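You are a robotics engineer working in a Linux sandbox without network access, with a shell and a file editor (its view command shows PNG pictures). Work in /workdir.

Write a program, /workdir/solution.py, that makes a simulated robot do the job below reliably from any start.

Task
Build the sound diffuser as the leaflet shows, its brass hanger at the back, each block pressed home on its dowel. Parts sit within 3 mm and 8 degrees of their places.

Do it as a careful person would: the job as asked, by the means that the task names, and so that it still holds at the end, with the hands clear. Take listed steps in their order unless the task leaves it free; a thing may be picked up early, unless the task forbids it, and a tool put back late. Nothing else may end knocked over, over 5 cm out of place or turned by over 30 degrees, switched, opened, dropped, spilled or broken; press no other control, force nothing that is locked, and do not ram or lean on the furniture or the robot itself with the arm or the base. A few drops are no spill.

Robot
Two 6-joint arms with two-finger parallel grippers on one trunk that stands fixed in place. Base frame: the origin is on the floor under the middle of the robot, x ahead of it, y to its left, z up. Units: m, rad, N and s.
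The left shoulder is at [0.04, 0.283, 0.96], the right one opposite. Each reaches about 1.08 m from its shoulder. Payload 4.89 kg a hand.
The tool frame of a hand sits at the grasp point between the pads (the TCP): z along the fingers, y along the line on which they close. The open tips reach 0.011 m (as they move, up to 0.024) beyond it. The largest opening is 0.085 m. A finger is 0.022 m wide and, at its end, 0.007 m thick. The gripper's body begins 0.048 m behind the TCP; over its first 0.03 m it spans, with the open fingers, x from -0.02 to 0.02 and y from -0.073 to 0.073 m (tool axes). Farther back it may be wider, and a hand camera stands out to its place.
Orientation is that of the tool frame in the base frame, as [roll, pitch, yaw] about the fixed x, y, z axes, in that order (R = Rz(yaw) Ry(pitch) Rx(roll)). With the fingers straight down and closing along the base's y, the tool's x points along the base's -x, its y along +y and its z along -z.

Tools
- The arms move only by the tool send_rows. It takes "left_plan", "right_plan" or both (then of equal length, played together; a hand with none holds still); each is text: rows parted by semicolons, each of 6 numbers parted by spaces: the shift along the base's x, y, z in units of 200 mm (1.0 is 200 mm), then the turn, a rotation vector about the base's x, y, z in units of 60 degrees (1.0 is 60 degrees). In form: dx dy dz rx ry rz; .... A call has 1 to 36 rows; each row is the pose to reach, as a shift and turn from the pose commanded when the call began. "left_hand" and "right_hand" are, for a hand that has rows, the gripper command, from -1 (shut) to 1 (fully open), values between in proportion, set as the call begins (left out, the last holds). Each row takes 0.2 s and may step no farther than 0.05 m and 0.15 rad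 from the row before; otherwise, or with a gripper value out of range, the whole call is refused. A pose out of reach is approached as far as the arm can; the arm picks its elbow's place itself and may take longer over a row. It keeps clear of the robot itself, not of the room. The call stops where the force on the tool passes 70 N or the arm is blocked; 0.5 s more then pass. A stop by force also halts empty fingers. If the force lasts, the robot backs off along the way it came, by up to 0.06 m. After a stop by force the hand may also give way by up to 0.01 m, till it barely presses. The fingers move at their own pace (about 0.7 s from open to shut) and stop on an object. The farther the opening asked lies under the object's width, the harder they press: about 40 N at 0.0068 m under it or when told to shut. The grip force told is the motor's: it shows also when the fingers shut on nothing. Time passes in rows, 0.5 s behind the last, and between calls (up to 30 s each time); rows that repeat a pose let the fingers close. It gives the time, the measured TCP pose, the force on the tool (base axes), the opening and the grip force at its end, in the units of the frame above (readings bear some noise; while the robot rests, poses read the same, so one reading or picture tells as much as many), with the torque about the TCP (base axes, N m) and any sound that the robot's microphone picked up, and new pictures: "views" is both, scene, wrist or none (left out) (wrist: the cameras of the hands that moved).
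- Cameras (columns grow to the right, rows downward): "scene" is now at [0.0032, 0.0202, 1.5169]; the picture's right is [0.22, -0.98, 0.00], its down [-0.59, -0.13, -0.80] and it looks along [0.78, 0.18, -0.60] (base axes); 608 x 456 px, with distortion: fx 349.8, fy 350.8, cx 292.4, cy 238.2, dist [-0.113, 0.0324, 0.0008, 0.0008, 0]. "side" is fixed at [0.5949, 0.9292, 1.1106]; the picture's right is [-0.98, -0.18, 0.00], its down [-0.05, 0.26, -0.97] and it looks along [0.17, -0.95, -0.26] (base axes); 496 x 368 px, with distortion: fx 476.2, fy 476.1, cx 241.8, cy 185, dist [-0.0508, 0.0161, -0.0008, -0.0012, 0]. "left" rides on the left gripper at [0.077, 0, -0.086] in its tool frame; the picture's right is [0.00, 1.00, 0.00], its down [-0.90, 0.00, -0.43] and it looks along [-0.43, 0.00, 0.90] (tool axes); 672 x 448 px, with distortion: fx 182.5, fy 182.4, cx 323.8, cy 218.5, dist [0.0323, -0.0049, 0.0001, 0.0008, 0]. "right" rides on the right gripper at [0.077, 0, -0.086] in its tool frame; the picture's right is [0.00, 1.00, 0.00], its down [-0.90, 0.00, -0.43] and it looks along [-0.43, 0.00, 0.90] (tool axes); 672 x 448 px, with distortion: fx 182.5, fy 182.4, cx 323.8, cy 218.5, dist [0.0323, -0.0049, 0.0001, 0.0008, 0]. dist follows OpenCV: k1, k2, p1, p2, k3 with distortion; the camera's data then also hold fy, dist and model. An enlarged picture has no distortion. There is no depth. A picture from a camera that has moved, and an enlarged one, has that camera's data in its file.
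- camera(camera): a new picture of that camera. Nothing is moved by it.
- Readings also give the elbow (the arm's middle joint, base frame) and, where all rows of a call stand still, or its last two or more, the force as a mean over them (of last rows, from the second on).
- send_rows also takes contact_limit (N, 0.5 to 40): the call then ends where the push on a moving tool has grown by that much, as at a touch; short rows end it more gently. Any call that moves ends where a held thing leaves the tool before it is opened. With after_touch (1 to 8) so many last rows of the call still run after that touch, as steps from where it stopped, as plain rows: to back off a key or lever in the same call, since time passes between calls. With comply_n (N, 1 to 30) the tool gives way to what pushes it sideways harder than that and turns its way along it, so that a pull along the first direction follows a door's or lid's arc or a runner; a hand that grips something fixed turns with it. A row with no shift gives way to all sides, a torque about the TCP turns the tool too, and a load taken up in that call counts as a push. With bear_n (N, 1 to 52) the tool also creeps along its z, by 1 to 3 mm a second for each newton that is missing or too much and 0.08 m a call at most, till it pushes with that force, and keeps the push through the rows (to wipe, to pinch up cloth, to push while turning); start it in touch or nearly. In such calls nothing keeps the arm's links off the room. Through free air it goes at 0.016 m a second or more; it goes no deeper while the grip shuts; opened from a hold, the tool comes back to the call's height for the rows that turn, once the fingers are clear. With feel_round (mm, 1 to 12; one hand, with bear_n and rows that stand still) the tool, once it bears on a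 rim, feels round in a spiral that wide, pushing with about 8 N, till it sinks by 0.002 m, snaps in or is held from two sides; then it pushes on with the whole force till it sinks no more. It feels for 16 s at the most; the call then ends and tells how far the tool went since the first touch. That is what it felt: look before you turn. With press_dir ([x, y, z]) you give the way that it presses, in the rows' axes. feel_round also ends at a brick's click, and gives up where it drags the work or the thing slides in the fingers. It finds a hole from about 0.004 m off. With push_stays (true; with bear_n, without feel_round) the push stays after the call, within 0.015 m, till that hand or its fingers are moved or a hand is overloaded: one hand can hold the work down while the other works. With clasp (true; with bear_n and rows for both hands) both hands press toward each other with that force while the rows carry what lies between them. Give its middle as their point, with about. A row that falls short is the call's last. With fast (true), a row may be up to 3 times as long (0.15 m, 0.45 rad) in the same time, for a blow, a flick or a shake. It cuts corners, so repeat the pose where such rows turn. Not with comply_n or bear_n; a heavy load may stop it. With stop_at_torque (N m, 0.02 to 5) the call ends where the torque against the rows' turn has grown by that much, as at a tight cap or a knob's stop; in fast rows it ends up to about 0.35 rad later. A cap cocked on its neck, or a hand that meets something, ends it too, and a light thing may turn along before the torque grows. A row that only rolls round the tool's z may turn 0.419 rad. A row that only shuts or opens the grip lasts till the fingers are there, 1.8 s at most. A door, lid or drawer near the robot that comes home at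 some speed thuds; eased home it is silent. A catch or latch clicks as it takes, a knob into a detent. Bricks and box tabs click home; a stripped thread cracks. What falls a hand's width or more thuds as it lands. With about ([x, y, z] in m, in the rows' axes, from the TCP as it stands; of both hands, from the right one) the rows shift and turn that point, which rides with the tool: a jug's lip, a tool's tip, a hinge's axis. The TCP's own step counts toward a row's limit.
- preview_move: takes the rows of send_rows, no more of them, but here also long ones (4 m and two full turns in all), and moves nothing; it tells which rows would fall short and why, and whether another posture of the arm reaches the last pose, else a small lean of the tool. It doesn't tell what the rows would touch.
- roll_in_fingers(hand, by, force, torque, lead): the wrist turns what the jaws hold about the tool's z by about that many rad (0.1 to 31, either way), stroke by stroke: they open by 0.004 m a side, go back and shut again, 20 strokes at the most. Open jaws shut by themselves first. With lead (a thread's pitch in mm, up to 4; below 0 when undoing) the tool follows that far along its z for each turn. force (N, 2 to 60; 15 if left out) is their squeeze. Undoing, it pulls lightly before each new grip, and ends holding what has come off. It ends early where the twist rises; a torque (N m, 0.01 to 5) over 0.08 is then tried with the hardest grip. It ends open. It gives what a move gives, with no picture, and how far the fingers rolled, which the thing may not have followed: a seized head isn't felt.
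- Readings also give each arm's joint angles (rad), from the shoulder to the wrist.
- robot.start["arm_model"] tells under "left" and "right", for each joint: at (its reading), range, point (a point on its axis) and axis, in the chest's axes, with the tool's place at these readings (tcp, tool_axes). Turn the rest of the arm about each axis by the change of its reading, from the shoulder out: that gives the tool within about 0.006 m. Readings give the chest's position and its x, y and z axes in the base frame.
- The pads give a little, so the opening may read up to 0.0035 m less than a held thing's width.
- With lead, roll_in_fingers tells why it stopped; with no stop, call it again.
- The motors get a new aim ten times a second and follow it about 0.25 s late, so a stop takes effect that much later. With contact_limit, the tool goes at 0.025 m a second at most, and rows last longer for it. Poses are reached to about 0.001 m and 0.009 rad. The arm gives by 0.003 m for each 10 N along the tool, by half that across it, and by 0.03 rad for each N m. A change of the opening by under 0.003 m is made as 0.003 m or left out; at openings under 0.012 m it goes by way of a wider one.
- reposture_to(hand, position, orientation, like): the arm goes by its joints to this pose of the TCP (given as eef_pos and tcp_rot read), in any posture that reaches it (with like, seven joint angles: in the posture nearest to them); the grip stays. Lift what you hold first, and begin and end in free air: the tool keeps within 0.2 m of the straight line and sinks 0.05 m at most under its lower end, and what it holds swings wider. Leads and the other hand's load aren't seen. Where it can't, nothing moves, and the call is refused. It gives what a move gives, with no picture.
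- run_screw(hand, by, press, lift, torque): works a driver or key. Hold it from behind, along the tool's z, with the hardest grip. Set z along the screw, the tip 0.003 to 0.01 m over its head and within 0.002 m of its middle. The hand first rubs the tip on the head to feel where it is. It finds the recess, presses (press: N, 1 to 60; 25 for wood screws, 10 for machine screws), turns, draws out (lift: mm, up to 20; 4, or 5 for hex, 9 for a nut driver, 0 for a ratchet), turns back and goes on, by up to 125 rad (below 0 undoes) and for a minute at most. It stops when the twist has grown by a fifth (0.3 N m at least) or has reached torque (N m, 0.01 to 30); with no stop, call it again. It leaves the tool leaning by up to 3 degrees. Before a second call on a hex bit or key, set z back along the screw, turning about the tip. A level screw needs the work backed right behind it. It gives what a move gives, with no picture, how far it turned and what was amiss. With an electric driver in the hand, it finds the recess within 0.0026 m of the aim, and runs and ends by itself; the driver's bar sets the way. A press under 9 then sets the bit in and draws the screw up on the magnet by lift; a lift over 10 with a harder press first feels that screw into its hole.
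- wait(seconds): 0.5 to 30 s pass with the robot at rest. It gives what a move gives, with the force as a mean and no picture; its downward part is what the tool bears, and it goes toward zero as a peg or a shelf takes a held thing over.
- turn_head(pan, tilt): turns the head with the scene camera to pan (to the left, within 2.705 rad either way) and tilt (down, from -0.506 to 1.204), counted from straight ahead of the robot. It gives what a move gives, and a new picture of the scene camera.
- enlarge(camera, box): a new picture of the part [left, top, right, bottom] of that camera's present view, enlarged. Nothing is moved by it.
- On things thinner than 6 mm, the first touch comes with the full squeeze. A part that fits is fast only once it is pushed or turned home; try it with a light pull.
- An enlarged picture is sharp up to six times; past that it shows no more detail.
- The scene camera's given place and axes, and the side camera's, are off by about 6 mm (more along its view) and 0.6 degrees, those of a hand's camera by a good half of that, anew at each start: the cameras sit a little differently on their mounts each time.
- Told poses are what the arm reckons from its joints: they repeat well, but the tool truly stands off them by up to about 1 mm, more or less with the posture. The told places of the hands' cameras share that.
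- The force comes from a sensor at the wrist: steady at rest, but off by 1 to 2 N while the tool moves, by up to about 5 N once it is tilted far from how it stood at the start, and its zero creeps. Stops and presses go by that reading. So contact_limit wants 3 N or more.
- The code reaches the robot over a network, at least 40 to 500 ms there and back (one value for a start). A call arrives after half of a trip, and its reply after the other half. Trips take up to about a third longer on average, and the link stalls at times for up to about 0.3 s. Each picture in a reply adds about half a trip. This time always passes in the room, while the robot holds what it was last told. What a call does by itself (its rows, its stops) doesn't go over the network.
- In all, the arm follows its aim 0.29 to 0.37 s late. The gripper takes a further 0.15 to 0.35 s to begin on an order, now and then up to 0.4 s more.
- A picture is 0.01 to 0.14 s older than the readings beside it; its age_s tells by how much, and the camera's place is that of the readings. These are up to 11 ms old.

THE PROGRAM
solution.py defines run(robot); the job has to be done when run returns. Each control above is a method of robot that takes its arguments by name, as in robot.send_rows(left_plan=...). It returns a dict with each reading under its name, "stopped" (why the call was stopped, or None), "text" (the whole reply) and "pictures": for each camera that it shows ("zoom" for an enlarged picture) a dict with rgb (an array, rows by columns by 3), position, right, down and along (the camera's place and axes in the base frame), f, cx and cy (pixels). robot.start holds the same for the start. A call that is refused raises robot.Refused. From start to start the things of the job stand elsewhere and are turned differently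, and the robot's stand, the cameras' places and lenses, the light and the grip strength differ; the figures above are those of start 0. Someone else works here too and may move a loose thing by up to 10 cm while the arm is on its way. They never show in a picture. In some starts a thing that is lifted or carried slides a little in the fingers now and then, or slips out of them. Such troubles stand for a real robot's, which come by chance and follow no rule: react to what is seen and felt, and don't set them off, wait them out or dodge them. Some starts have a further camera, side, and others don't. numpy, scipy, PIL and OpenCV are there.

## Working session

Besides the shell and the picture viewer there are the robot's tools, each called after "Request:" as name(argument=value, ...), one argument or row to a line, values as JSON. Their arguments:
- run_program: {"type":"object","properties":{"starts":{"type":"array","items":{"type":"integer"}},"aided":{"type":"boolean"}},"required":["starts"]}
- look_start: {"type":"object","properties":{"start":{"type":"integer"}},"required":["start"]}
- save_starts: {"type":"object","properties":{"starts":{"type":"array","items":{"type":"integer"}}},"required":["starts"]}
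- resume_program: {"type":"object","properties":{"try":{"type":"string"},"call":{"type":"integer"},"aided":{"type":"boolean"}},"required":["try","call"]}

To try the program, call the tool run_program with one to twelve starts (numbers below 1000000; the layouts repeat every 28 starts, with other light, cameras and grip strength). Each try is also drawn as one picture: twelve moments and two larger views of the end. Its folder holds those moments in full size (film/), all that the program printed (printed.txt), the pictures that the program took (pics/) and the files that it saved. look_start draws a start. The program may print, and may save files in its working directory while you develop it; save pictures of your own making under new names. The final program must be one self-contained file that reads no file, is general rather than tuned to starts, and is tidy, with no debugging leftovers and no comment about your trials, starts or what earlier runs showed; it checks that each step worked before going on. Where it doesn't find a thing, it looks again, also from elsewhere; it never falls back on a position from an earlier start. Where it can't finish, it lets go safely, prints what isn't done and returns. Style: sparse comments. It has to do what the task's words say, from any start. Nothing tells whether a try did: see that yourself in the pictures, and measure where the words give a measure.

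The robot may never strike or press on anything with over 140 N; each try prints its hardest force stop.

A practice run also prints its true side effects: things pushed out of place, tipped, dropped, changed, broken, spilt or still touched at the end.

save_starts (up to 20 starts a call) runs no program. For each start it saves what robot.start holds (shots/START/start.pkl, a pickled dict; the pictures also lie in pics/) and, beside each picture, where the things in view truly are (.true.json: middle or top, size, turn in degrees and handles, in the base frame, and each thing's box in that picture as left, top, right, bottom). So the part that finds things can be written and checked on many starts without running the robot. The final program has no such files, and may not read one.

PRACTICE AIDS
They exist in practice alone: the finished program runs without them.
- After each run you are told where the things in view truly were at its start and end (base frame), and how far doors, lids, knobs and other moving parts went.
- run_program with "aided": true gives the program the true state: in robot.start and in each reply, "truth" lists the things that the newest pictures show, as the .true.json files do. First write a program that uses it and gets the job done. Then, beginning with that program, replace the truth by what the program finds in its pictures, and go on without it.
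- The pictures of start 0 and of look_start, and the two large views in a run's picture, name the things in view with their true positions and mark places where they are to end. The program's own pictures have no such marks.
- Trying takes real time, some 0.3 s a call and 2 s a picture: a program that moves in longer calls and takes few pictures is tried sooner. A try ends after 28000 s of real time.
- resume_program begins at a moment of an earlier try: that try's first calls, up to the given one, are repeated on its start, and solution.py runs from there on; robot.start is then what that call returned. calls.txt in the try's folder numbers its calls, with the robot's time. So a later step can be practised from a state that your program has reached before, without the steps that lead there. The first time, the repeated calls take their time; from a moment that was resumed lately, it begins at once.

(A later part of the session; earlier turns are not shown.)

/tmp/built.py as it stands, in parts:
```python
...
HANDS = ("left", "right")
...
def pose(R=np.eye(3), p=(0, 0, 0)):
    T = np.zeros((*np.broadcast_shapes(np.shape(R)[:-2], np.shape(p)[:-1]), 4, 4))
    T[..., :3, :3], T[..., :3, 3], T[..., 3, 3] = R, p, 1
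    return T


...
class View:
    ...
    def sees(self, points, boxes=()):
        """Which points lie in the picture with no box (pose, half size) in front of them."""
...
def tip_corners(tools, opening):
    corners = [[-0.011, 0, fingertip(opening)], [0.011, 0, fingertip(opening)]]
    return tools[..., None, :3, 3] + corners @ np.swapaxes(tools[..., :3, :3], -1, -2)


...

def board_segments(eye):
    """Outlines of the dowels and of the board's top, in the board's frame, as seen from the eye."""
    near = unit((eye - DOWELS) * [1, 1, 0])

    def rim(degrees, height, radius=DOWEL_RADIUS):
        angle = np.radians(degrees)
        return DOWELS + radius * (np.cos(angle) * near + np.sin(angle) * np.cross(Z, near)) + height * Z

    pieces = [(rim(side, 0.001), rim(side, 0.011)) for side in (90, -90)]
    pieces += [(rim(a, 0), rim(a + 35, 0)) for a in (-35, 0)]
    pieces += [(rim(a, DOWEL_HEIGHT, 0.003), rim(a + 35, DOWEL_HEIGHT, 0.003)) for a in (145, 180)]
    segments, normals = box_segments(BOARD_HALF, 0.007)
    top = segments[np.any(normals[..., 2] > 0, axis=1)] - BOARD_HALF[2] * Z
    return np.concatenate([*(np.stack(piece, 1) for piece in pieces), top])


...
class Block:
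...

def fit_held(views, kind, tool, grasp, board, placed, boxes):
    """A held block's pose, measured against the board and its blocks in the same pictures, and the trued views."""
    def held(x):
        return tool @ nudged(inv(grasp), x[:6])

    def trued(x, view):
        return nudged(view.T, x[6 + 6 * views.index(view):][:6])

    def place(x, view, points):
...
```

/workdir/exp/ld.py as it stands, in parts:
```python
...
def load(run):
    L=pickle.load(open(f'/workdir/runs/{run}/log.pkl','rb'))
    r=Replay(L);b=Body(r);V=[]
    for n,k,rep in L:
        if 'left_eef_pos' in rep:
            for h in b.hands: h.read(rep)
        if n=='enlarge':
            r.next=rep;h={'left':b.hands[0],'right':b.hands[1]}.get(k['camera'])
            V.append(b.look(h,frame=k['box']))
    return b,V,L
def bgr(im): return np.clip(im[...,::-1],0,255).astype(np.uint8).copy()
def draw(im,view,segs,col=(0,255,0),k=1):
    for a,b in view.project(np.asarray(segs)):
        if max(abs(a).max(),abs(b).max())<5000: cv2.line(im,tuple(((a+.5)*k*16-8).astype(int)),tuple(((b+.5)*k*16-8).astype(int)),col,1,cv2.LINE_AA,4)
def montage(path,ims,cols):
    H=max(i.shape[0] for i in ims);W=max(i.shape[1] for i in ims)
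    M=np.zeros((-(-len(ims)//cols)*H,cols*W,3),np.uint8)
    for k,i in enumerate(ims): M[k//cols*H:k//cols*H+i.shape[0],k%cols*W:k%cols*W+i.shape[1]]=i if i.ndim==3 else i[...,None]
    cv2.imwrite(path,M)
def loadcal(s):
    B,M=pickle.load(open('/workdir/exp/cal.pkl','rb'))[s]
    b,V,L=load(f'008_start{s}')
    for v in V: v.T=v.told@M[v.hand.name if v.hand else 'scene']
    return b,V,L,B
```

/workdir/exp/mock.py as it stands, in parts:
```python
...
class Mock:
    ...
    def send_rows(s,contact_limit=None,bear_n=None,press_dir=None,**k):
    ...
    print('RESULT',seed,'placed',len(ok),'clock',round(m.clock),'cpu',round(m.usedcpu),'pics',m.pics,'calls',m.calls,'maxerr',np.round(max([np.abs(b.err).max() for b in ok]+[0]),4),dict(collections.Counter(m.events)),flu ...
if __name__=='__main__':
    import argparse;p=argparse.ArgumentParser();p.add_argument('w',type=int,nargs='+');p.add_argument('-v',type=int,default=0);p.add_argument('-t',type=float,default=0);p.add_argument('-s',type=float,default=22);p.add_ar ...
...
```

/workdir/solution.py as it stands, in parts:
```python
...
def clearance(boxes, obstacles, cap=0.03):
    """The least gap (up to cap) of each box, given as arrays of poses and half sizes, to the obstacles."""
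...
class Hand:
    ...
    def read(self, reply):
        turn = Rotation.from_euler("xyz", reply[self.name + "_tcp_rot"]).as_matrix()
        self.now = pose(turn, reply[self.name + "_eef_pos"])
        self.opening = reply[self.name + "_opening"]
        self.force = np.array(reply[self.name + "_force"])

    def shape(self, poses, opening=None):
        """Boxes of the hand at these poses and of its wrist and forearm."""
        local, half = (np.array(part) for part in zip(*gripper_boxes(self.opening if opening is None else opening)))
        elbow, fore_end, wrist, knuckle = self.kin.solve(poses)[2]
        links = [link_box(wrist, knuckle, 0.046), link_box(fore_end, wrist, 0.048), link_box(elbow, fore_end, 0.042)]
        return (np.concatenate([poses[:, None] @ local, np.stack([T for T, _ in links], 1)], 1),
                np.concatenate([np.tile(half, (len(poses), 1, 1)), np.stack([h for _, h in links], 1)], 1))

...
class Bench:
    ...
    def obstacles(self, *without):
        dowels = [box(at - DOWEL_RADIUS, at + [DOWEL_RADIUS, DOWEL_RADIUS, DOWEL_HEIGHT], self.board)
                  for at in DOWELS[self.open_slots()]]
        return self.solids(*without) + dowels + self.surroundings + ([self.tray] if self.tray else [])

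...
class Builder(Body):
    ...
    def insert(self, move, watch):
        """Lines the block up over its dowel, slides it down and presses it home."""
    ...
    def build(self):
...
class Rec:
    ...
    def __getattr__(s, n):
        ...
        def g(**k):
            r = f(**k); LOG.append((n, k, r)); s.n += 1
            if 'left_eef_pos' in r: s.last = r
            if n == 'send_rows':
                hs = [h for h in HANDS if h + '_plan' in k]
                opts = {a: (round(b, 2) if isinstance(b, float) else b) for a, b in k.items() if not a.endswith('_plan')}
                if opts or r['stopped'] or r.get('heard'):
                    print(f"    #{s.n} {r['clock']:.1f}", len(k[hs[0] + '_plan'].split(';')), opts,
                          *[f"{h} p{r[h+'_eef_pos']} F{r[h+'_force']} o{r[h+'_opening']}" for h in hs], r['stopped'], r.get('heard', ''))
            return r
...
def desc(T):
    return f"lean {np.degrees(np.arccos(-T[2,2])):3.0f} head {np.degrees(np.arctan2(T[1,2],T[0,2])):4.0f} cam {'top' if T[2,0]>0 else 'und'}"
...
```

View /workdir/runs/009_start13/film.png

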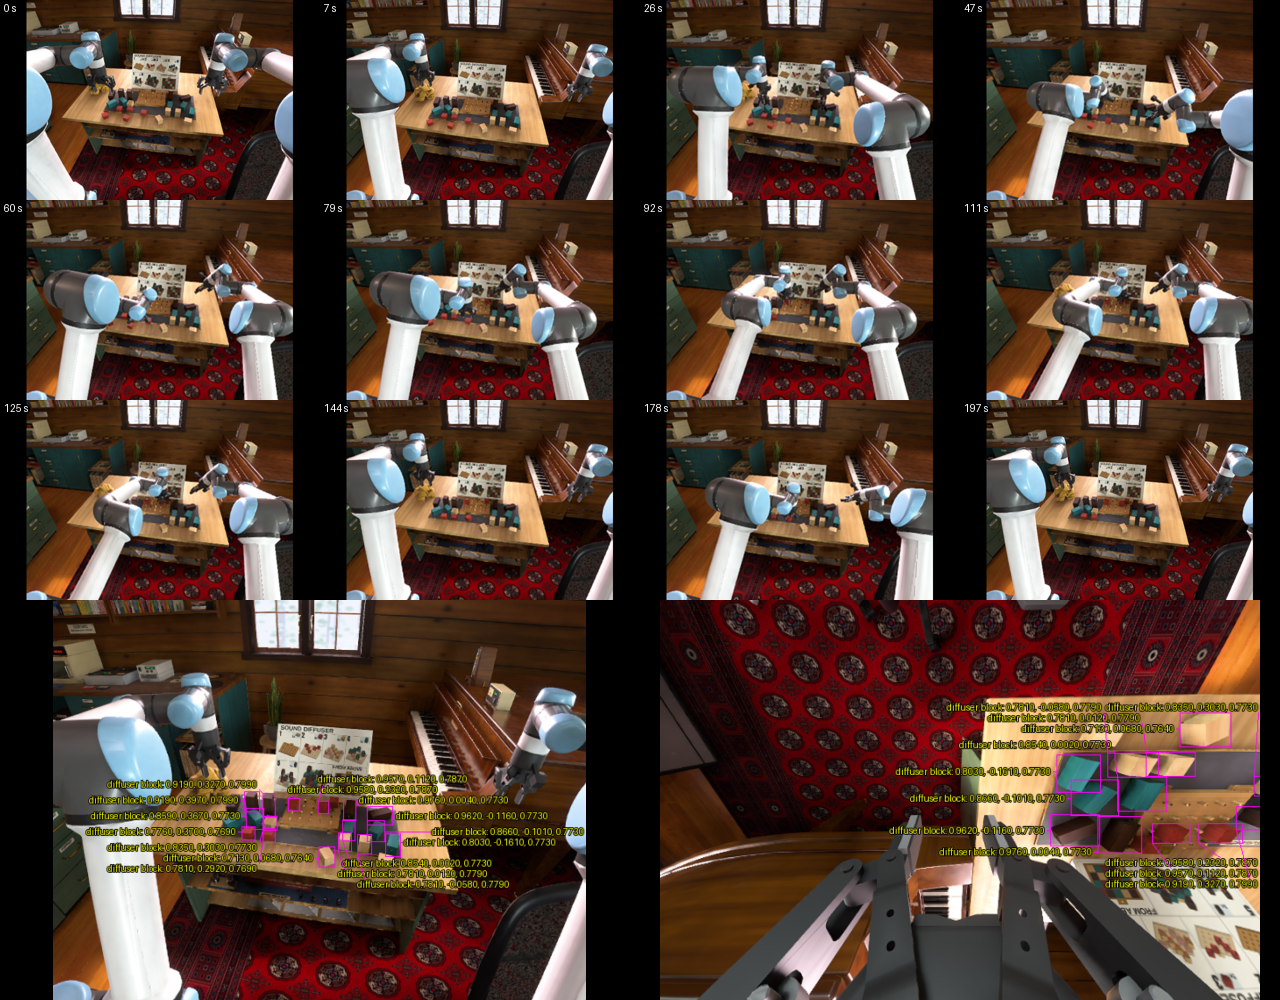

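```bash
cd /workdir && cat > exp/rp.py <<'E'
"""replay(run, upto): runs the run's own solution (or the current parts) against its log; returns builder, globals, log"""
import sys;sys.path.insert(0,'/workdir/exp')
import pickle,io,contextlib
import numpy as np
np.set_printoptions(precision=4,suppress=True,linewidth=200)
class Stop(BaseException): pass
class Refused(Exception): pass
class Fake:
    Refused=Refused
    def __init__(s,L,upto): s.L=L;s.start=L[0][2];s.n=0;s.upto=upto;s.last=s.start
    def __getattr__(s,n):
        def g(**k):
            if s.n>=s.upto or s.n+1>=len(s.L): s.pending=(n,k);raise Stop
            s.n+=1;m,kk,r=s.L[s.n]
            assert m==n,(s.n,m,n)
            if 'left_eef_pos' in r: s.last=r
            return r
        return g
def replay(run,upto=10**9,current=False,quiet=True,patch=None):
    L=pickle.load(open(f'/workdir/runs/{run}/log.pkl','rb'))
    path='/workdir/solution.py' if current else f'/workdir/runs/{run}/solution.py'
    g={};exec(compile(open(path).read(),path,'exec'),g)
    if patch: patch(g)
    f=Fake(L,upto);b=g['Builder'](f)
    with contextlib.redirect_stdout(io.StringIO() if quiet else sys.stdout):
        try: b.build()
        except Stop as e:
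            b.frames={}
            tb=e.__traceback__
            while tb: b.frames[tb.tb_frame.f_code.co_name]=dict(tb.tb_frame.f_locals);tb=tb.tb_next
        except g['Enough']: pass
    return b,g,L
E
cat > exp/t.py <<'E'
import sys;sys.path.insert(0,'/workdir/exp')
from rp import *
b,g,L=replay('009_start13',40);globals().update(g)
fr=b.frames['send'];print(L[41][1])
obs=b.bench.obstacles()
for h,rows in fr['plans'].items():
    P=np.array([tcp for tcp in rows]);print(h.name)
    c=clearance(h.shape(P),obs)
    for T,r in zip(P,c): print(T[:3,3],desc(T),r.min().round(4),r.argmin())
E
python exp/t.py
```

```text
{'left_plan': '0.00000 -0.00014 0.10000 0.00000 0.00000 0.00000;0.00000 -0.00027 0.20000 0.00000 0.00000 0.00000;0.00000 -0.00027 0.20000 0.00000 0.00000 0.00000;-0.17649 0.13458 0.20672 0.01411 0.09030 -0.02335;-0.36967 0.25018 0.21037 0.02078 0.16771 -0.04297;-0.57907 0.35356 0.21082 0.02251 0.23847 -0.06058;-0.79475 0.44358 0.20808 0.02043 0.30247 -0.07623;-1.00819 0.52009 0.20253 0.01561 0.35968 -0.08998;-1.16007 0.56823 0.19704 0.01085 0.39756 -0.09896', 'right_plan': '0.00000 0.00000 0.00000 0.00000 0.00000 0.00000;0.00000 0.00000 0.00000 0.00000 0.00000 0.00000;0.00000 0.00000 0.00000 0.00000 0.00000 0.00000;0.00000 0.00000 0.00000 0.00000 0.00000 0.00000;0.00000 0.00000 0.00000 0.00000 0.00000 0.00000;-0.04305 0.22231 -0.00158 -0.00152 0.00135 0.00027;-0.09665 0.44326 -0.00190 -0.00187 0.00159 0.00010;-0.16123 0.66247 -0.00123 -0.00094 0.00084 -0.00044;-0.20676 0.79821 -0.00004 0.00034 -0.00007 -0.00096'}
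left
[0.9911 0.0698 0.8205] lean  32 head    1 cam und 0.0038 0
[0.9911 0.0697 0.8405] lean  32 head    1 cam und 0.0164 1
[0.9911 0.0697 0.8405] lean  32 head    1 cam und 0.0164 1
[0.9558 0.0967 0.8418] lean  27 head    1 cam und 0.0274 1
[0.9172 0.1198 0.8426] lean  22 head    1 cam und 0.03 0
[0.8753 0.1405 0.8427] lean  18 head   -0 cam und 0.03 0
[0.8322 0.1585 0.8421] lean  14 head   -1 cam und 0.03 0
[0.7895 0.1738 0.841 ] lean  10 head   -4 cam und 0.03 0
[0.7591 0.1834 0.8399] lean   8 head   -8 cam und 0.03 0
right
[ 0.9902 -0.1658  0.9229] lean  34 head   45 cam top 0.03 0
[ 0.9902 -0.1658  0.9229] lean  34 head   45 cam top 0.03 0
[ 0.9902 -0.1658  0.9229] lean  34 head   45 cam top 0.03 0
[ 0.9902 -0.1658  0.9229] lean  34 head   45 cam top 0.03 0
[ 0.9902 -0.1658  0.9229] lean  34 head   45 cam top 0.03 0
[ 0.9816 -0.1213  0.9225] lean  34 head   45 cam top 0.03 0
[ 0.9709 -0.0771  0.9225] lean  34 head   45 cam top 0.03 0
[ 0.958  -0.0333  0.9226] lean  34 head   45 cam top 0.03 0
[ 0.9489 -0.0061  0.9228] lean  34 head   45 cam top 0.03 0
```

```bash
cd /workdir && python - <<'E'
import pickle
L=pickle.load(open('runs/009_start13/log.pkl','rb'))
calls=[L[i][1] for i in (39,40,41)]
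open('solution.py','w').write(f'''
CALLS={calls!r}
def run(robot):
    def show(tag):
        r=robot.camera(camera='scene')
        t=r['truth']
        print(tag,r.get('clock'),[x.get('middle') for x in t][:16:3])
    show('begin')
    for k in CALLS:
        r=robot.send_rows(**k);print(r['left_eef_pos'],r['left_force'],r.get('heard'));show('call')
''')
E
cat solution.py | cut -c1-400
```

```text
CALLS=[{'left_plan': '0.00000 0.00000 0.00000 0.00000 0.00000 0.00000;0.00000 0.00000 0.00000 0.00000 0.00000 0.00000;0.00000 0.00000 0.00000 0.00000 0.00000 0.00000;0.00000 0.00000 0.00000 0.00000 0.00000 0.00000;0.00000 0.00000 0.00000 0.00000 0.00000 0.00000;0.00000 0.00000 0.00000 0.00000 0.00000 0.00000;0.00000 0.00000 0.00000 0.00000 0.00000 0.00000;0.00000 0.00000 0.00000 0.00000 0.00000 0.
def run(robot):
    def show(tag):
        r=robot.camera(camera='scene')
        t=r['truth']
        print(tag,r.get('clock'),[x.get('middle') for x in t][:16:3])
    show('begin')
    for k in CALLS:
        r=robot.send_rows(**k);print(r['left_eef_pos'],r['left_force'],r.get('heard'));show('call')
```

Request:
resume_program(
  try="009_start13",
  call=38,
  aided=true,
)

```text
start 13: the program ran to its end; ended at 79 s after 7 calls; force stops 0; side effects: none; picture: runs/010_start13/film.png
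truly, at the start (base frame, m): diffuser block middle [0.713, 0.068, 0.764], turned -147.0 degrees; diffuser block middle [0.978, 0.002, 0.773], turned -2.0 degrees; diffuser block middle [0.762, 0.183, 0.769], turned 84.0 degrees; diffuser block middle [0.856, 0.0, 0.773], turned 178.0 degrees; diffuser block middle [0.783, 0.01, 0.779], turned -91.0 degrees; diffuser block middle [0.805, -0.163, 0.773], turned -12.0 degrees; diffuser block middle [0.703, 0.454, 0.76], turned 133.0 degrees; diffuser block middle [0.921, 0.325, 0.799], turned -88.0 degrees; diffuser block middle [0.837, 0.301, 0.773], turned 172.0 degrees; diffuser block middle [0.921, 0.395, 0.799], turned -93.0 degrees; diffuser block middle [0.783, 0.29, 0.769], turned -90.0 degrees; diffuser block middle [0.868, -0.103, 0.773], turned 156.0 degrees; diffuser block middle [0.783, -0.06, 0.779], turned -93.0 degrees; diffuser block middle [0.778, 0.368, 0.769], turned 92.0 degrees; diffuser block middle [0.861, 0.365, 0.773], turned 48.0 degrees; diffuser block middle [0.965, -0.118, 0.773], turned 119.0 degrees
truly, at the end (base frame, m): diffuser block middle [0.713, 0.068, 0.764], turned -147.0 degrees; diffuser block middle [0.978, 0.002, 0.773], turned -3.0 degrees; diffuser block middle [0.762, 0.183, 0.769], turned 84.0 degrees; diffuser block middle [0.856, 0.0, 0.773], turned 178.0 degrees; diffuser block middle [0.783, 0.01, 0.779], turned -91.0 degrees; diffuser block middle [0.805, -0.163, 0.773], turned -11.0 degrees; diffuser block middle [0.703, 0.454, 0.76], turned 133.0 degrees; diffuser block middle [0.921, 0.325, 0.799], turned -88.0 degrees; diffuser block middle [0.837, 0.301, 0.773], turned 172.0 degrees; diffuser block middle [0.921, 0.395, 0.799], turned -93.0 degrees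; diffuser block middle [0.783, 0.29, 0.769], turned -90.0 degrees; diffuser block middle [0.868, -0.103, 0.773], turned 156.0 degrees; diffuser block middle [0.783, -0.06, 0.779], turned -93.0 degrees; diffuser block middle [0.778, 0.368, 0.769], turned 92.0 degrees; diffuser block middle [0.861, 0.365, 0.773], turned 48.0 degrees; diffuser block middle [0.965, -0.118, 0.773], turned 119.0 degrees
begin None [None, None, None, None, None, None]
[0.9911, 0.0698, 0.8005] [-2.8, -0.7, 29.2] snap
call None [None, None, None, None, None, None]
[0.991, 0.0698, 0.8005] [-1.2, -1.1, 2.0] None
call None [None, None, None, None, None, None]
[0.7582, 0.1838, 0.8217] [0.3, -0.7, 0.5] None
call None [None, None, None, None, None, None]
```

```bash
cd /workdir && cat > exp/t.py <<'E'
import sys;sys.path.insert(0,'/workdir/exp')
from rp import *
for run in sys.argv[1:]:
    L=pickle.load(open(f'/workdir/runs/{run}/log.pkl','rb'))
    last=L[0][2]
    for i,(n,k,r) in enumerate(L):
        if n=='send_rows':
            o=[]
            for h in('left','right'):
                if h+'_plan' in k:
                    row=np.array(k[h+'_plan'].split(';')[-1].split(),float)
                    e=(np.array(r[h+'_eef_pos'])-last[h+'_eef_pos']-row[:3]*.2)*1e3
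                    o.append(f"{h} {e.round(1)} F{r[h+'_force']}")
            if i>25: print(i,r['clock'],{a:b for a,b in k.items() if 'plan' not in a},*o,bool(r['stopped']))
        if 'left_eef_pos' in r: last=r
E
python exp/t.py 009_start13 | head -40; python - <<'E'
import pickle
L=pickle.load(open('/workdir/runs/009_start13/log.pkl','rb'))
print(L[41][2]['text'])
E
```

```text
26 47.1 {} left [-0.6 -0.4  0.3] F[-0.8, -1.2, 2.5] right [-0.1  0.3  0. ] F[-1.3, -0.7, 1.1] False
27 48.8 {'left_hand': -1.0} left [ 0.1 -0.1 -0.2] F[-0.9, -0.8, 2.5] False
28 51.0 {'contact_limit': 4} left [ 0.8  0.  14.5] F[0.0, -1.5, 3.0] True
29 52.1 {} left [0.1 0.1 0.2] F[-0.6, -0.9, 2.0] False
30 53.6 {'left_hand': 0.12941176470588234} left [ 0.  -0.1  0.2] F[-0.7, -1.0, 1.8] False
31 60.2 {} left [-0.4  0.2 -0.2] F[-0.6, -0.7, -0.1] right [-0.3  0.1 -0. ] F[-1.1, -0.6, 1.0] False
33 63.3 {'contact_limit': 8} left [ 0.3  0.3 -0.1] F[-0.9, -0.5, -0.2] False
34 65.5 {'left_hand': -1.0} left [ 0.   0.  -0.2] F[-0.6, -0.5, 0.2] False
35 69.4 {} left [-0.1 -0.1  0.5] F[-0.7, -1.2, 1.6] right [-0.1 -0.2  0.1] F[-1.6, -0.6, 1.1] False
38 71.7 {'contact_limit': 12} left [ 0.3 -0.3  0.9] F[1.9, -1.0, 4.8] False
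39 74.0 {'bear_n': 30, 'press_dir': [0, 0, -1]} left [ 0.2 -0.1 -1.8] F[-3.1, -0.9, 29.0] False
40 76.2 {'left_hand': 0.12941176470588234} left [-0.1  0.   0. ] F[-1.0, -1.3, 2.1] False
41 79.2 {} left [  0.    0.5 -18.6] F[0.2, -0.5, 0.6] right [-0.1  0.3  0. ] F[-1.2, -0.5, 0.9] False
43 82.8 {'contact_limit': 8} left [-0.4  0.  -0.3] F[0.2, -1.0, 0.7] False
44 84.8 {'left_hand': -1.0} left [-0.3  0.   0.1] F[0.2, -1.1, 1.0] False
45 87.6 {} left [0.1 0.2 0. ] F[0.1, -0.6, 0.2] right [-0.1 -0.3  0.1] F[-1.2, -0.3, 1.7] False
48 89.8 {'contact_limit': 12} left [ 0.  -0.1  1.8] F[0.1, -0.3, 4.4] False
49 92.2 {'bear_n': 30, 'press_dir': [0, 0, -1]} left [ 0.5 -0.1 -2.5] F[-5.6, 0.7, 28.3] False
50 94.3 {'left_hand': 0.12941176470588234} left [0. 0. 0.] F[0.0, -0.8, 0.9] False
51 98.3 {} left [ -0.5  -0.4 -17.2] F[-0.2, -0.8, 0.8] right [-0.   0.   0.1] F[-1.3, -0.5, 0.9] False
53 101.9 {'contact_limit': 8} left [ 0.4 -0.3  0.6] F[-0.1, -0.7, 0.5] False
54 103.9 {'left_hand': -1.0} left [-0.1  0.   0.1] F[-0.3, -0.8, 0.5] False
55 108.0 {} left [-0.3  0.4 -0. ] F[-0.3, -0.6, 1.3] right [ 0.   0.3 -0.1] F[-1.4, -0.5, 1.6] False
58 110.9 {'contact_limit': 12} left [ 0.1  0.3 15.2] F[-0.1, -1.0, 2.3] True
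59 112.7 {} left [-0.2  0.2 -0.3] F[-0.4, -1.0, 1.1] right [ 0.  0. -0.] F[-1.3, -0.6, 1.2] False
62 115.5 {'contact_limit': 12} left [ 0.1 -0.5 15.4] F[0.2, -0.9, 2.6] True
63 117.3 {} left [-0.2 -0.  -0.3] F[-0.5, -1.2, 1.1] right [ 0.  -0.1 -0.1] F[-1.6, -0.1, 1.1] False
66 120.2 {'contact_limit': 12} left [-0.   0.1 14.3] F[0.3, -1.0, 2.7] True
67 122.1 {} left [-0.2  0.1 -0.2] F[-0.5, -0.9, 0.9] right [ 0. -0. -0.] F[-1.5, -0.5, 1.2] False
70 125.0 {'contact_limit': 12} left [ 0.6  0.  14.4] F[0.4, -0.6, 2.1] True
71 127.0 {} left [-0.4 -0.1 -0.3] F[-0.5, -0.8, 0.8] right [ 0.  -0.   0.1] F[-1.7, -0.5, 1.3] False
74 130.4 {'contact_limit': 12} left [ 0.4  0.2 16.3] F[0.0, -0.7, 2.0] True
75 133.5 {} left [-0.1  0.  -0.4] F[-0.4, -0.7, 0.3] right [ 0.  -0.1  0.1] F[-1.5, -0.5, 1.7] False
76 135.7 {'contact_limit': 5} left [ 0.6 -0.3  4.8] F[-0.6, -0.5, 0.7] True
77 137.0 {'left_hand': 0.12941176470588234} left [0. 0. 0.] F[-0.6, -0.4, 0.3] False
78 143.8 {} left [-0.4 -0.   0.4] F[0.0, -0.6, -0.4] right [-0.4 -0.3 -0. ] F[-0.2, 0.0, 0.4] False
82 148.8 {} left [-0.4  0.1 -0.4] F[-0.1, -0.8, -0.2] right [0.6 0.4 0.3] F[-0.2, 0.0, 0.2] False
85 151.1 {} left [ 0.5 -0.   0.4] F[-0.6, -0.5, 0.2] right [-0.4 -0.2 -0.1] F[-0.1, -0.2, 0.1] False
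88 154.5 {} left [-0.5 -0.1 -0.1] F[-0.4, -0.6, 0.6] right [ 0.1  0.4 -0.6] F[0.1, -0.5, 0.3] False
91 160.7 {} left [ 0.4 -0.4 -0.3] F[0.1, -0.2, 0.1] right [-0.6 -0.4  0.6] F[0.2, 0.3, 0.0] False
clock: 79.2
left_eef_pos: [0.759, 0.1839, 0.8213]
left_tcp_rot: [-3.138, 0.119, 3.046]
left_force: [0.2, -0.5, 0.6]
left_moment: [0.06, 0.03, 0.0]
left_opening: 0.048
left_grip_force: 0.1
left_joint angles: [0.145, 0.721, 0.0, 1.477, 2.314, 1.573, 0.049]
left_elbow: [0.3359, 0.3729, 1.279]
right_eef_pos: [0.9488, -0.0055, 0.9229]
right_tcp_rot: [3.138, -0.597, 0.794]
right_force: [-1.2, -0.5, 0.9]
right_moment: [0.06, -0.12, -0.02]
right_opening: 0.0485
right_grip_force: 0.0
right_joint angles: [0.223, 1.08, 0.0, 0.716, 2.318, 1.265, 2.655]
right_elbow: [0.4241, -0.33, 1.16]
left joints allow a turn about the tool's z of: [2.967, -2.967]
right joints allow a turn about the tool's z of: [0.349, -5.585]
chest position: [-0.0001, 0.0002, 0.9599]
chest axes: [[1.0, 0.0003, 0.0], [-0.0003, 1.0, -0.0001], [0.0, 0.0001, 1.0]]
head pan, tilt: [0.168, 0.672]
```

```bash
cd /workdir && cut -c1-200 runs/009_start5/printed.txt | sed -n 10,45p; cat > solution.py <<'E'
def run(robot):
    def go(rows,**k):
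        r=robot.send_rows(left_plan=';'.join(f'0 0 {z/200:.5f} 0 0 0' for z in rows),**k)
        print(rows,k,r['clock'],r['left_eef_pos'],r['left_tcp_rot'],r['left_force'],r.get('heard'),r['stopped']);return r
    print(robot.start['clock'],robot.start['left_eef_pos'],robot.start['left_force'])
    r=go([-2.5*i for i in range(1,10)],contact_limit=24);print(r['text'])
    go([0],left_hand=0.13)
    go([20,40,40])
E
```

```text
  #32   56 pick [0.8123] [0.8889] [21.] [ 0.0013 -0.0011  0.0004] [-0.0047 -0.0061 -0.0033]
    #33 58.8 4 {'contact_limit': 8} right p[0.7169, -0.015, 0.791] F[0.3, -0.2, -0.1] o0.0481 None 
    #34 60.9 1 {'right_hand': -1.0} right p[0.717, -0.0152, 0.7907] F[-0.1, -0.1, -0.4] o0.038 None 
  #37   64 held 0.3673 [0.0012 0.0009 0.0008] [-0.0077  0.0415  0.0031] [-0.0004  0.0009 -0.0002] [0.001  0.0009 0.0005]
  #37   64 slid 0.7958 [0.0023 0.0011 0.0075] [-0.013  -0.0562 -0.0026]
a block has slid too far in the fingers; looking again
    #39 69.4 2 {'contact_limit': 5} right p[0.9636, -0.3606, 0.7998] F[-1.0, 0.6, 3.9] o0.038 None 
    #40 71.0 1 {'right_hand': 0.13} right p[0.9636, -0.3607, 0.7997] F[-0.5, -0.2, -0.1] o0.0476 None 
  #59   97 known [0 0 0 0] [5 5 5 5]
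#59   97 MOVE red at [ 0.9638 -0.3607  0.7698] z[-0.02  0.    1.  ] c16.0 right slot 4 cost 3.9 | lean   8 head  -40 cam und -> lean   8 head    0 cam und
  #61  103 pick [0.8217] [0.8889] [21.] [-0.0002 -0.0008 -0.002 ] [-0.0007  0.0111  0.0001]
    #62 106.2 4 {'contact_limit': 8} right p[0.9614, -0.3592, 0.7911] F[-0.1, -0.2, -0.4] o0.0476 None 
    #63 108.1 1 {'right_hand': -1.0} right p[0.9615, -0.3592, 0.7912] F[-0.4, -0.1, -0.6] o0.038 None 
  #66  111 held 0.3482 [0.0011 0.0008 0.0002] [-0.0035  0.0213  0.0001] [-0.0004  0.0012  0.0002] [0.0007 0.0009 0.0007]
  #66  111 slid 0.7866 [0.0021 0.001  0.008 ] [-0.0121 -0.0491 -0.0068]
a block has slid too far in the fingers; looking again
    #68 117.2 2 {'contact_limit': 5} right p[0.963, -0.3618, 0.8006] F[-0.4, -0.2, 0.3] o0.038 stopped in row 2 (right hand): the force on the tool changed by as much as was asked; the commanded pose 
    #69 118.5 1 {'right_hand': 0.13} right p[0.963, -0.3618, 0.8006] F[-0.3, -0.3, 0.4] o0.0476 None 
  #88  145 known [0 0 0 0] [5 5 5 5]
#88  145 MOVE red at [ 0.9641 -0.3622  0.7697] z[-0.03  0.01  1.  ] c22.0 right slot 4 cost 3.8 | lean   9 head  -39 cam und -> lean   8 head    0 cam und
  #90  151 pick [0.825] [0.8889] [21.] [ 0.0001 -0.0008 -0.0016] [ 0.0016  0.0192 -0.008 ]
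    #91 153.8 4 {'contact_limit': 8} right p[0.9618, -0.3603, 0.7913] F[0.1, 0.6, 0.4] o0.0476 None 
    #92 155.3 1 {'right_hand': -1.0} right p[0.9618, -0.3603, 0.7914] F[0.3, 0.8, 0.8] o0.038 None 
  #95  158 held 0.8358 [ 0.0008  0.0009 -0.0016] [-0.0104 -0.0041 -0.0014] [-0.0007  0.0006  0.0001] [0.001  0.0011 0.0004]
    #96 160.5 3 {'contact_limit': 12} right p[0.9483, -0.1299, 0.8104] F[-0.9, 0.2, 3.4] o0.038 None 
    #97 162.7 8 {'bear_n': 30, 'press_dir': [0, 0, -1]} right p[0.9486, -0.1303, 0.8089] F[-7.4, -1.4, 29.9] o0.038 None snap
    #98 164.7 1 {'right_hand': 0.13} right p[0.9489, -0.1303, 0.809] F[-0.3, 0.7, 0.1] o0.0481 None 
#98  165 MOVE red at [0.6937 0.1541 0.7656] z[-0.3  -0.03  0.95] c36.0 left slot 5 cost 4.7 | lean  19 head   29 cam und -> lean   8 head    0 cam und
  #100  169 pick [0.7639] [0.8889] [21.] [-0.0001  0.0016 -0.0014] [-0.0025 -0.008  -0.0008]
    #101 172.2 4 {'contact_limit': 8} left p[0.6863, 0.1522, 0.7857] F[0.2, -0.2, -0.1] o0.0484 None 
    #102 173.5 1 {'left_hand': -1.0} left p[0.6863, 0.1523, 0.7857] F[0.1, 0.0, -0.5] o0.038 None 
  #105  178 held 0.8208 [0.0026 0.0014 0.0023] [ 0.0055 -0.0106  0.0038] [-0.0008 -0.0008  0.0004] [-0.0002  0.0024  0.0017]
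    #106 180.3 3 {'contact_limit': 12} left p[0.9101, 0.0294, 0.8135] F[0.3, 0.2, 2.4] o0.038 None 
    #107 182.6 8 {'bear_n': 30, 'press_dir': [0, 0, -1]} left p[0.91, 0.0297, 0.812] F[-6.2, 2.8, 28.8] o0.038 None snap
    #108 184.7 1 {'left_hand': 0.13} left p[0.9101, 0.0297, 0.812] F[0.3, -0.2, 0.3] o0.0476 None 
#108  185 MOVE red at [0.659  0.052  0.7607] z[-0.    0.01  1.  ] c28.0 right slot 8 cost 4.4 | lean   8 head    7 cam top -> lean   8 head    0 cam top
```

Request:
resume_program(
  try="009_start13",
  call=38,
)

```text
start 13: the program ran to its end; ended at 77 s after 3 calls; force stops 0; side effects: none; picture: runs/011_start13/film.png
truly, at the start (base frame, m): diffuser block middle [0.713, 0.068, 0.764], turned -147.0 degrees; diffuser block middle [0.978, 0.002, 0.773], turned -2.0 degrees; diffuser block middle [0.762, 0.183, 0.769], turned 84.0 degrees; diffuser block middle [0.856, 0.0, 0.773], turned 178.0 degrees; diffuser block middle [0.783, 0.01, 0.779], turned -91.0 degrees; diffuser block middle [0.805, -0.163, 0.773], turned -12.0 degrees; diffuser block middle [0.703, 0.454, 0.76], turned 133.0 degrees; diffuser block middle [0.921, 0.325, 0.799], turned -88.0 degrees; diffuser block middle [0.837, 0.301, 0.773], turned 172.0 degrees; diffuser block middle [0.921, 0.395, 0.799], turned -93.0 degrees; diffuser block middle [0.783, 0.29, 0.769], turned -90.0 degrees; diffuser block middle [0.868, -0.103, 0.773], turned 156.0 degrees; diffuser block middle [0.783, -0.06, 0.779], turned -93.0 degrees; diffuser block middle [0.778, 0.368, 0.769], turned 92.0 degrees; diffuser block middle [0.861, 0.365, 0.773], turned 48.0 degrees; diffuser block middle [0.965, -0.118, 0.773], turned 119.0 degrees
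truly, at the end (base frame, m): diffuser block middle [0.713, 0.068, 0.764], turned -147.0 degrees; diffuser block middle [0.978, 0.002, 0.773], turned -3.0 degrees; diffuser block middle [0.762, 0.183, 0.769], turned 84.0 degrees; diffuser block middle [0.856, 0.0, 0.773], turned 178.0 degrees; diffuser block middle [0.783, 0.01, 0.779], turned -91.0 degrees; diffuser block middle [0.805, -0.163, 0.773], turned -11.0 degrees; diffuser block middle [0.703, 0.454, 0.76], turned 133.0 degrees; diffuser block middle [0.921, 0.325, 0.799], turned -88.0 degrees; diffuser block middle [0.837, 0.301, 0.773], turned 172.0 degrees; diffuser block middle [0.921, 0.395, 0.799], turned -93.0 degrees; diffuser block middle [0.783, 0.29, 0.769], turned -90.0 degrees; diffuser block middle [0.868, -0.103, 0.773], turned 156.0 degrees; diffuser block middle [0.783, -0.06, 0.779], turned -93.0 degrees; diffuser block middle [0.778, 0.368, 0.769], turned 92.0 degrees; diffuser block middle [0.861, 0.365, 0.773], turned 48.0 degrees; diffuser block middle [0.965, -0.118, 0.773], turned 119.0 degrees
71.7 [0.9911, 0.0698, 0.8025] [1.9, -1.0, 4.8]
[-2.5, -5.0, -7.5, -10.0, -12.5, -15.0, -17.5, -20.0, -22.5] {'contact_limit': 24} 74.1 [0.9911, 0.0699, 0.8006] [3.14, 0.551, -3.133] [-2.7, 0.1, 5.0] snap stopped in row 9 (left hand): the force on the tool changed by as much as was asked; the commanded pose now lies on the row's line, as far along as the tool got
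clock: 74.1
left_eef_pos: [0.9911, 0.0699, 0.8006]
left_tcp_rot: [3.14, 0.551, -3.133]
left_force: [-2.7, 0.1, 5.0]
left_moment: [0.08, -0.35, -0.03]
left_opening: 0.038
left_grip_force: 33.0
left_joint angles: [0.258, 1.293, 0.0, 0.592, 2.421, 1.71, 0.229]
left_elbow: [0.453, 0.309, 1.0771]
right_eef_pos: [0.9903, -0.1656, 0.9229]
right_tcp_rot: [3.14, -0.599, 0.793]
right_force: [-1.6, -0.7, 0.8]
right_moment: [0.07, -0.17, -0.05]
right_opening: 0.0485
right_grip_force: 0.2
right_joint angles: [0.028, 1.047, 0.0, 0.764, 2.271, 1.171, 2.471]
right_elbow: [0.428, -0.4031, 1.1718]
left joints allow a turn about the tool's z of: [3.142, -2.793]
chest position: [-0.0001, 0.0001, 0.96]
chest axes: [[1.0, 0.0, 0.0001], [0.0, 1.0, 0.0], [-0.0001, 0.0, 1.0]]
head pan, tilt: [0.168, 0.672]
heard: snap
stopped in row 9 (left hand): the force on the tool changed by as much as was asked; the commanded pose now lies on the row's line, as far along as the tool got
[0] {'left_hand': 0.13} 75.5 [0.9903, 0.0701, 0.7999] [3.133, 0.53, -3.136] [-0.6, -1.1, 2.1] None None
[20, 40, 40] {} 76.8 [0.9902, 0.07, 0.8396] [3.133, 0.53, -3.136] [-0.7, -1.3, 1.8] None None
```

```bash
cd /workdir
cat > exp/held.py <<'E'
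import sys;sys.path.insert(0,'/workdir/exp')
from rp import *
from ld import bgr,draw,montage
import cv2
def collect(run):
    out=[]
    def patch(g):
        f=g['fit_held']
        def w(views,kind,tool,grasp,board,placed,boxes):
            r=f(views,kind,tool,grasp,board,placed,boxes)
            if not out or out[-1][0][0] is not views[0]: out.append((views,kind,tool,grasp,board,list(placed),boxes,r))
            return r
        g['fit_held']=w
    b,g,L=replay(run,patch=patch)
    return out,g
def overlay(g,item):
    views,kind,tool,grasp,board,placed,boxes,(T,trued)=item;ims=[]
    for v in trued:
        im=bgr(v.image)
        screens=boxes+[(T,g['HALVES'][kind]+.002)]
        d=g['apply'](board,g['board_segments'](g['apply'](g['inv'](board),v.eye)))
        draw(im,v,d[v.sees(d.mean(1),screens)],(255,255,0))
        for p in placed: draw(im,v,g['outline'](v,p.kind,p.T,screens)[2],(255,255,0))
        draw(im,v,g['outline'](v,kind,T,boxes)[2],(0,255,0));ims.append(im)
    return ims
if __name__=='__main__':
    out,g=collect(sys.argv[1]);print(len(out))
    montage('/workdir/pics/held.png',[i for k in map(int,sys.argv[2:]) for i in overlay(g,out[k])],2)
E
python exp/held.py 009_start13 0 1 4
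```

```text
8
```

View /workdir/pics/held.png

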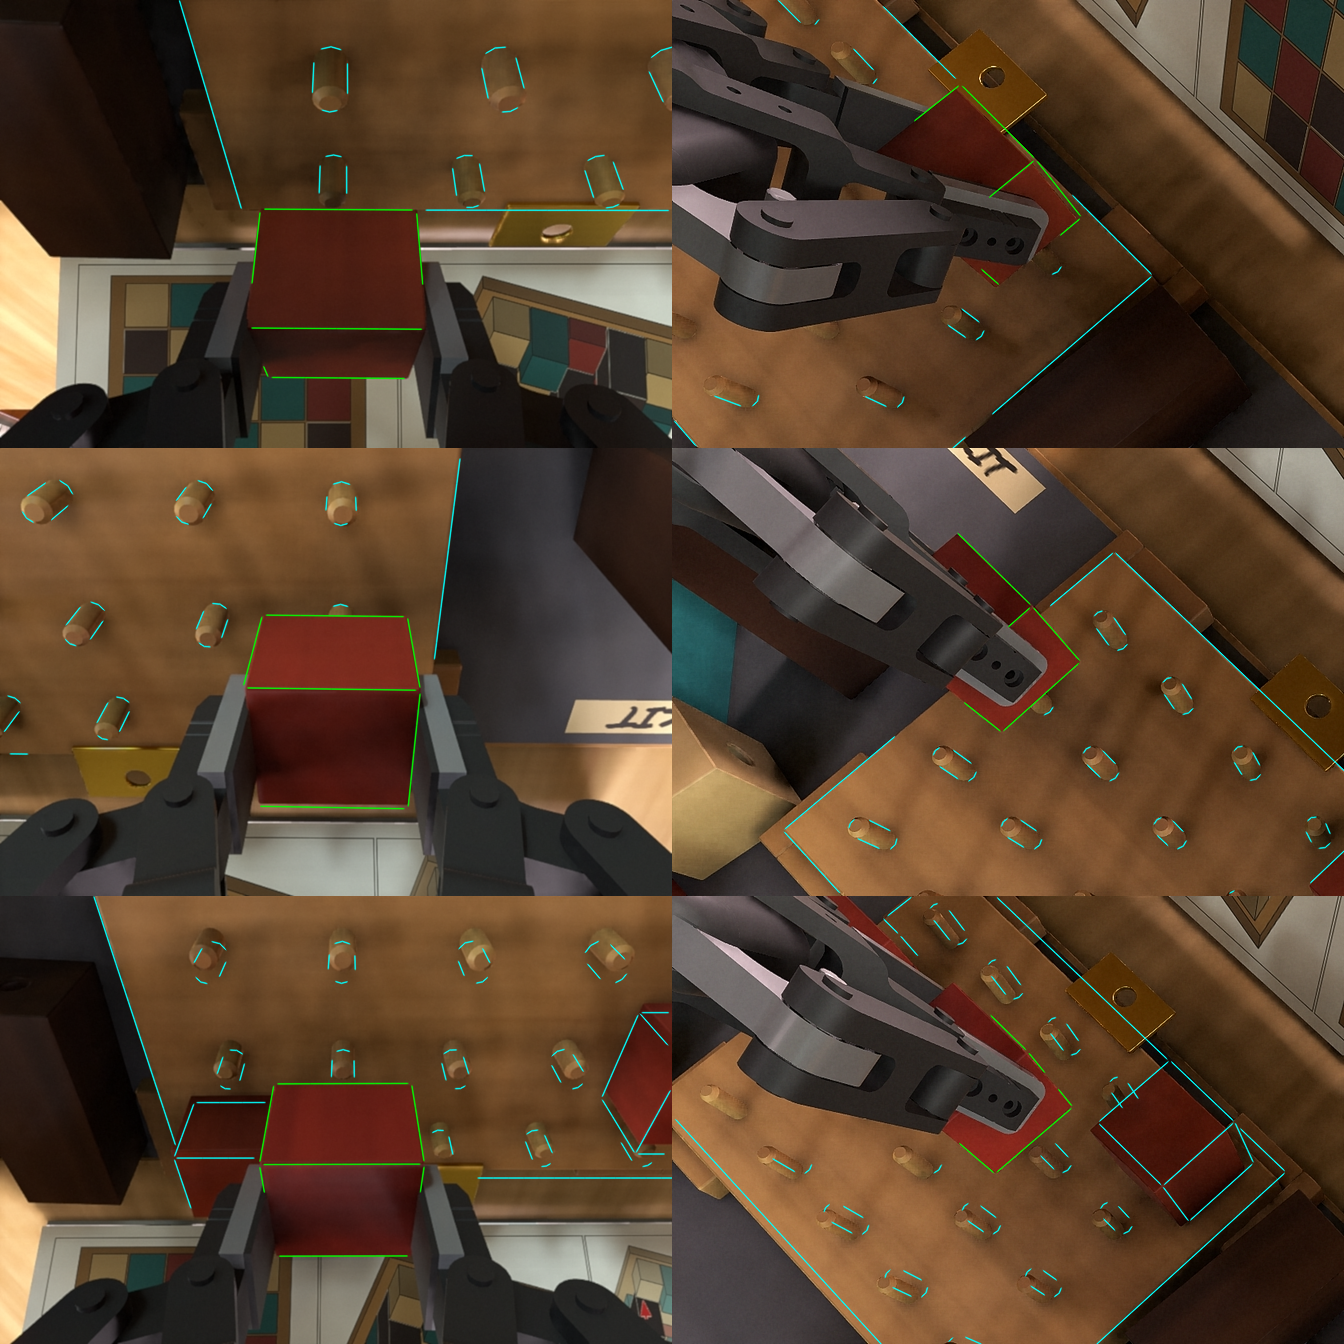

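```bash
cd /workdir && cat > exp/t.py <<'E'
import sys;sys.path.insert(0,'/workdir/exp')
from ld import *
for s in (0,5,13,18):
    L=pickle.load(open(f'/workdir/runs/009_start{s}/log.pkl','rb'))
    n,k,r=L[28];h='left' if 'left_plan' in k else 'right'
    T=pose(Rotation.from_euler('xyz',r[h+'_tcp_rot']).as_matrix(),r[h+'_eef_pos'])
    print(s,h,np.degrees(np.arccos(-T[2,2])).round(1),T[:3,3],tip_corners(T,0)[:,2].min().round(4),L[27][2][h+'_force'],r[h+'_force'],r[h+'_grip_force'])
    print('   grip forces',sorted({x[2][hh+'_grip_force'] for x in L if x[0]=='send_rows' for hh in HANDS})[-3:])
E
python exp/t.py
```

```text
0 left 31.5 [0.8844 0.1116 0.7982] 0.7718 [-0.3, 0.9, 0.5] [0.0, 0.5, 0.9] 29.8
   grip forces [39.8, 40.0, 40.1]
5 right 31.6 [ 0.8888 -0.1111  0.7985] 0.7721 [0.5, 0.2, 0.6] [-0.2, 0.1, 1.2] 35.9
   grip forces [45.8, 45.9, 46.0]
13 left 31.6 [0.9368 0.2118 0.7964] 0.77 [-0.9, -0.8, 2.5] [0.0, -1.5, 3.0] 26.3
   grip forces [32.9, 33.0, 33.1]
18 right 31.6 [ 0.8962 -0.1106  0.7972] 0.7708 [1.7, 0.4, 0.4] [2.0, 0.4, 1.1] 32.2
   grip forces [41.9, 42.1, 42.2]
```

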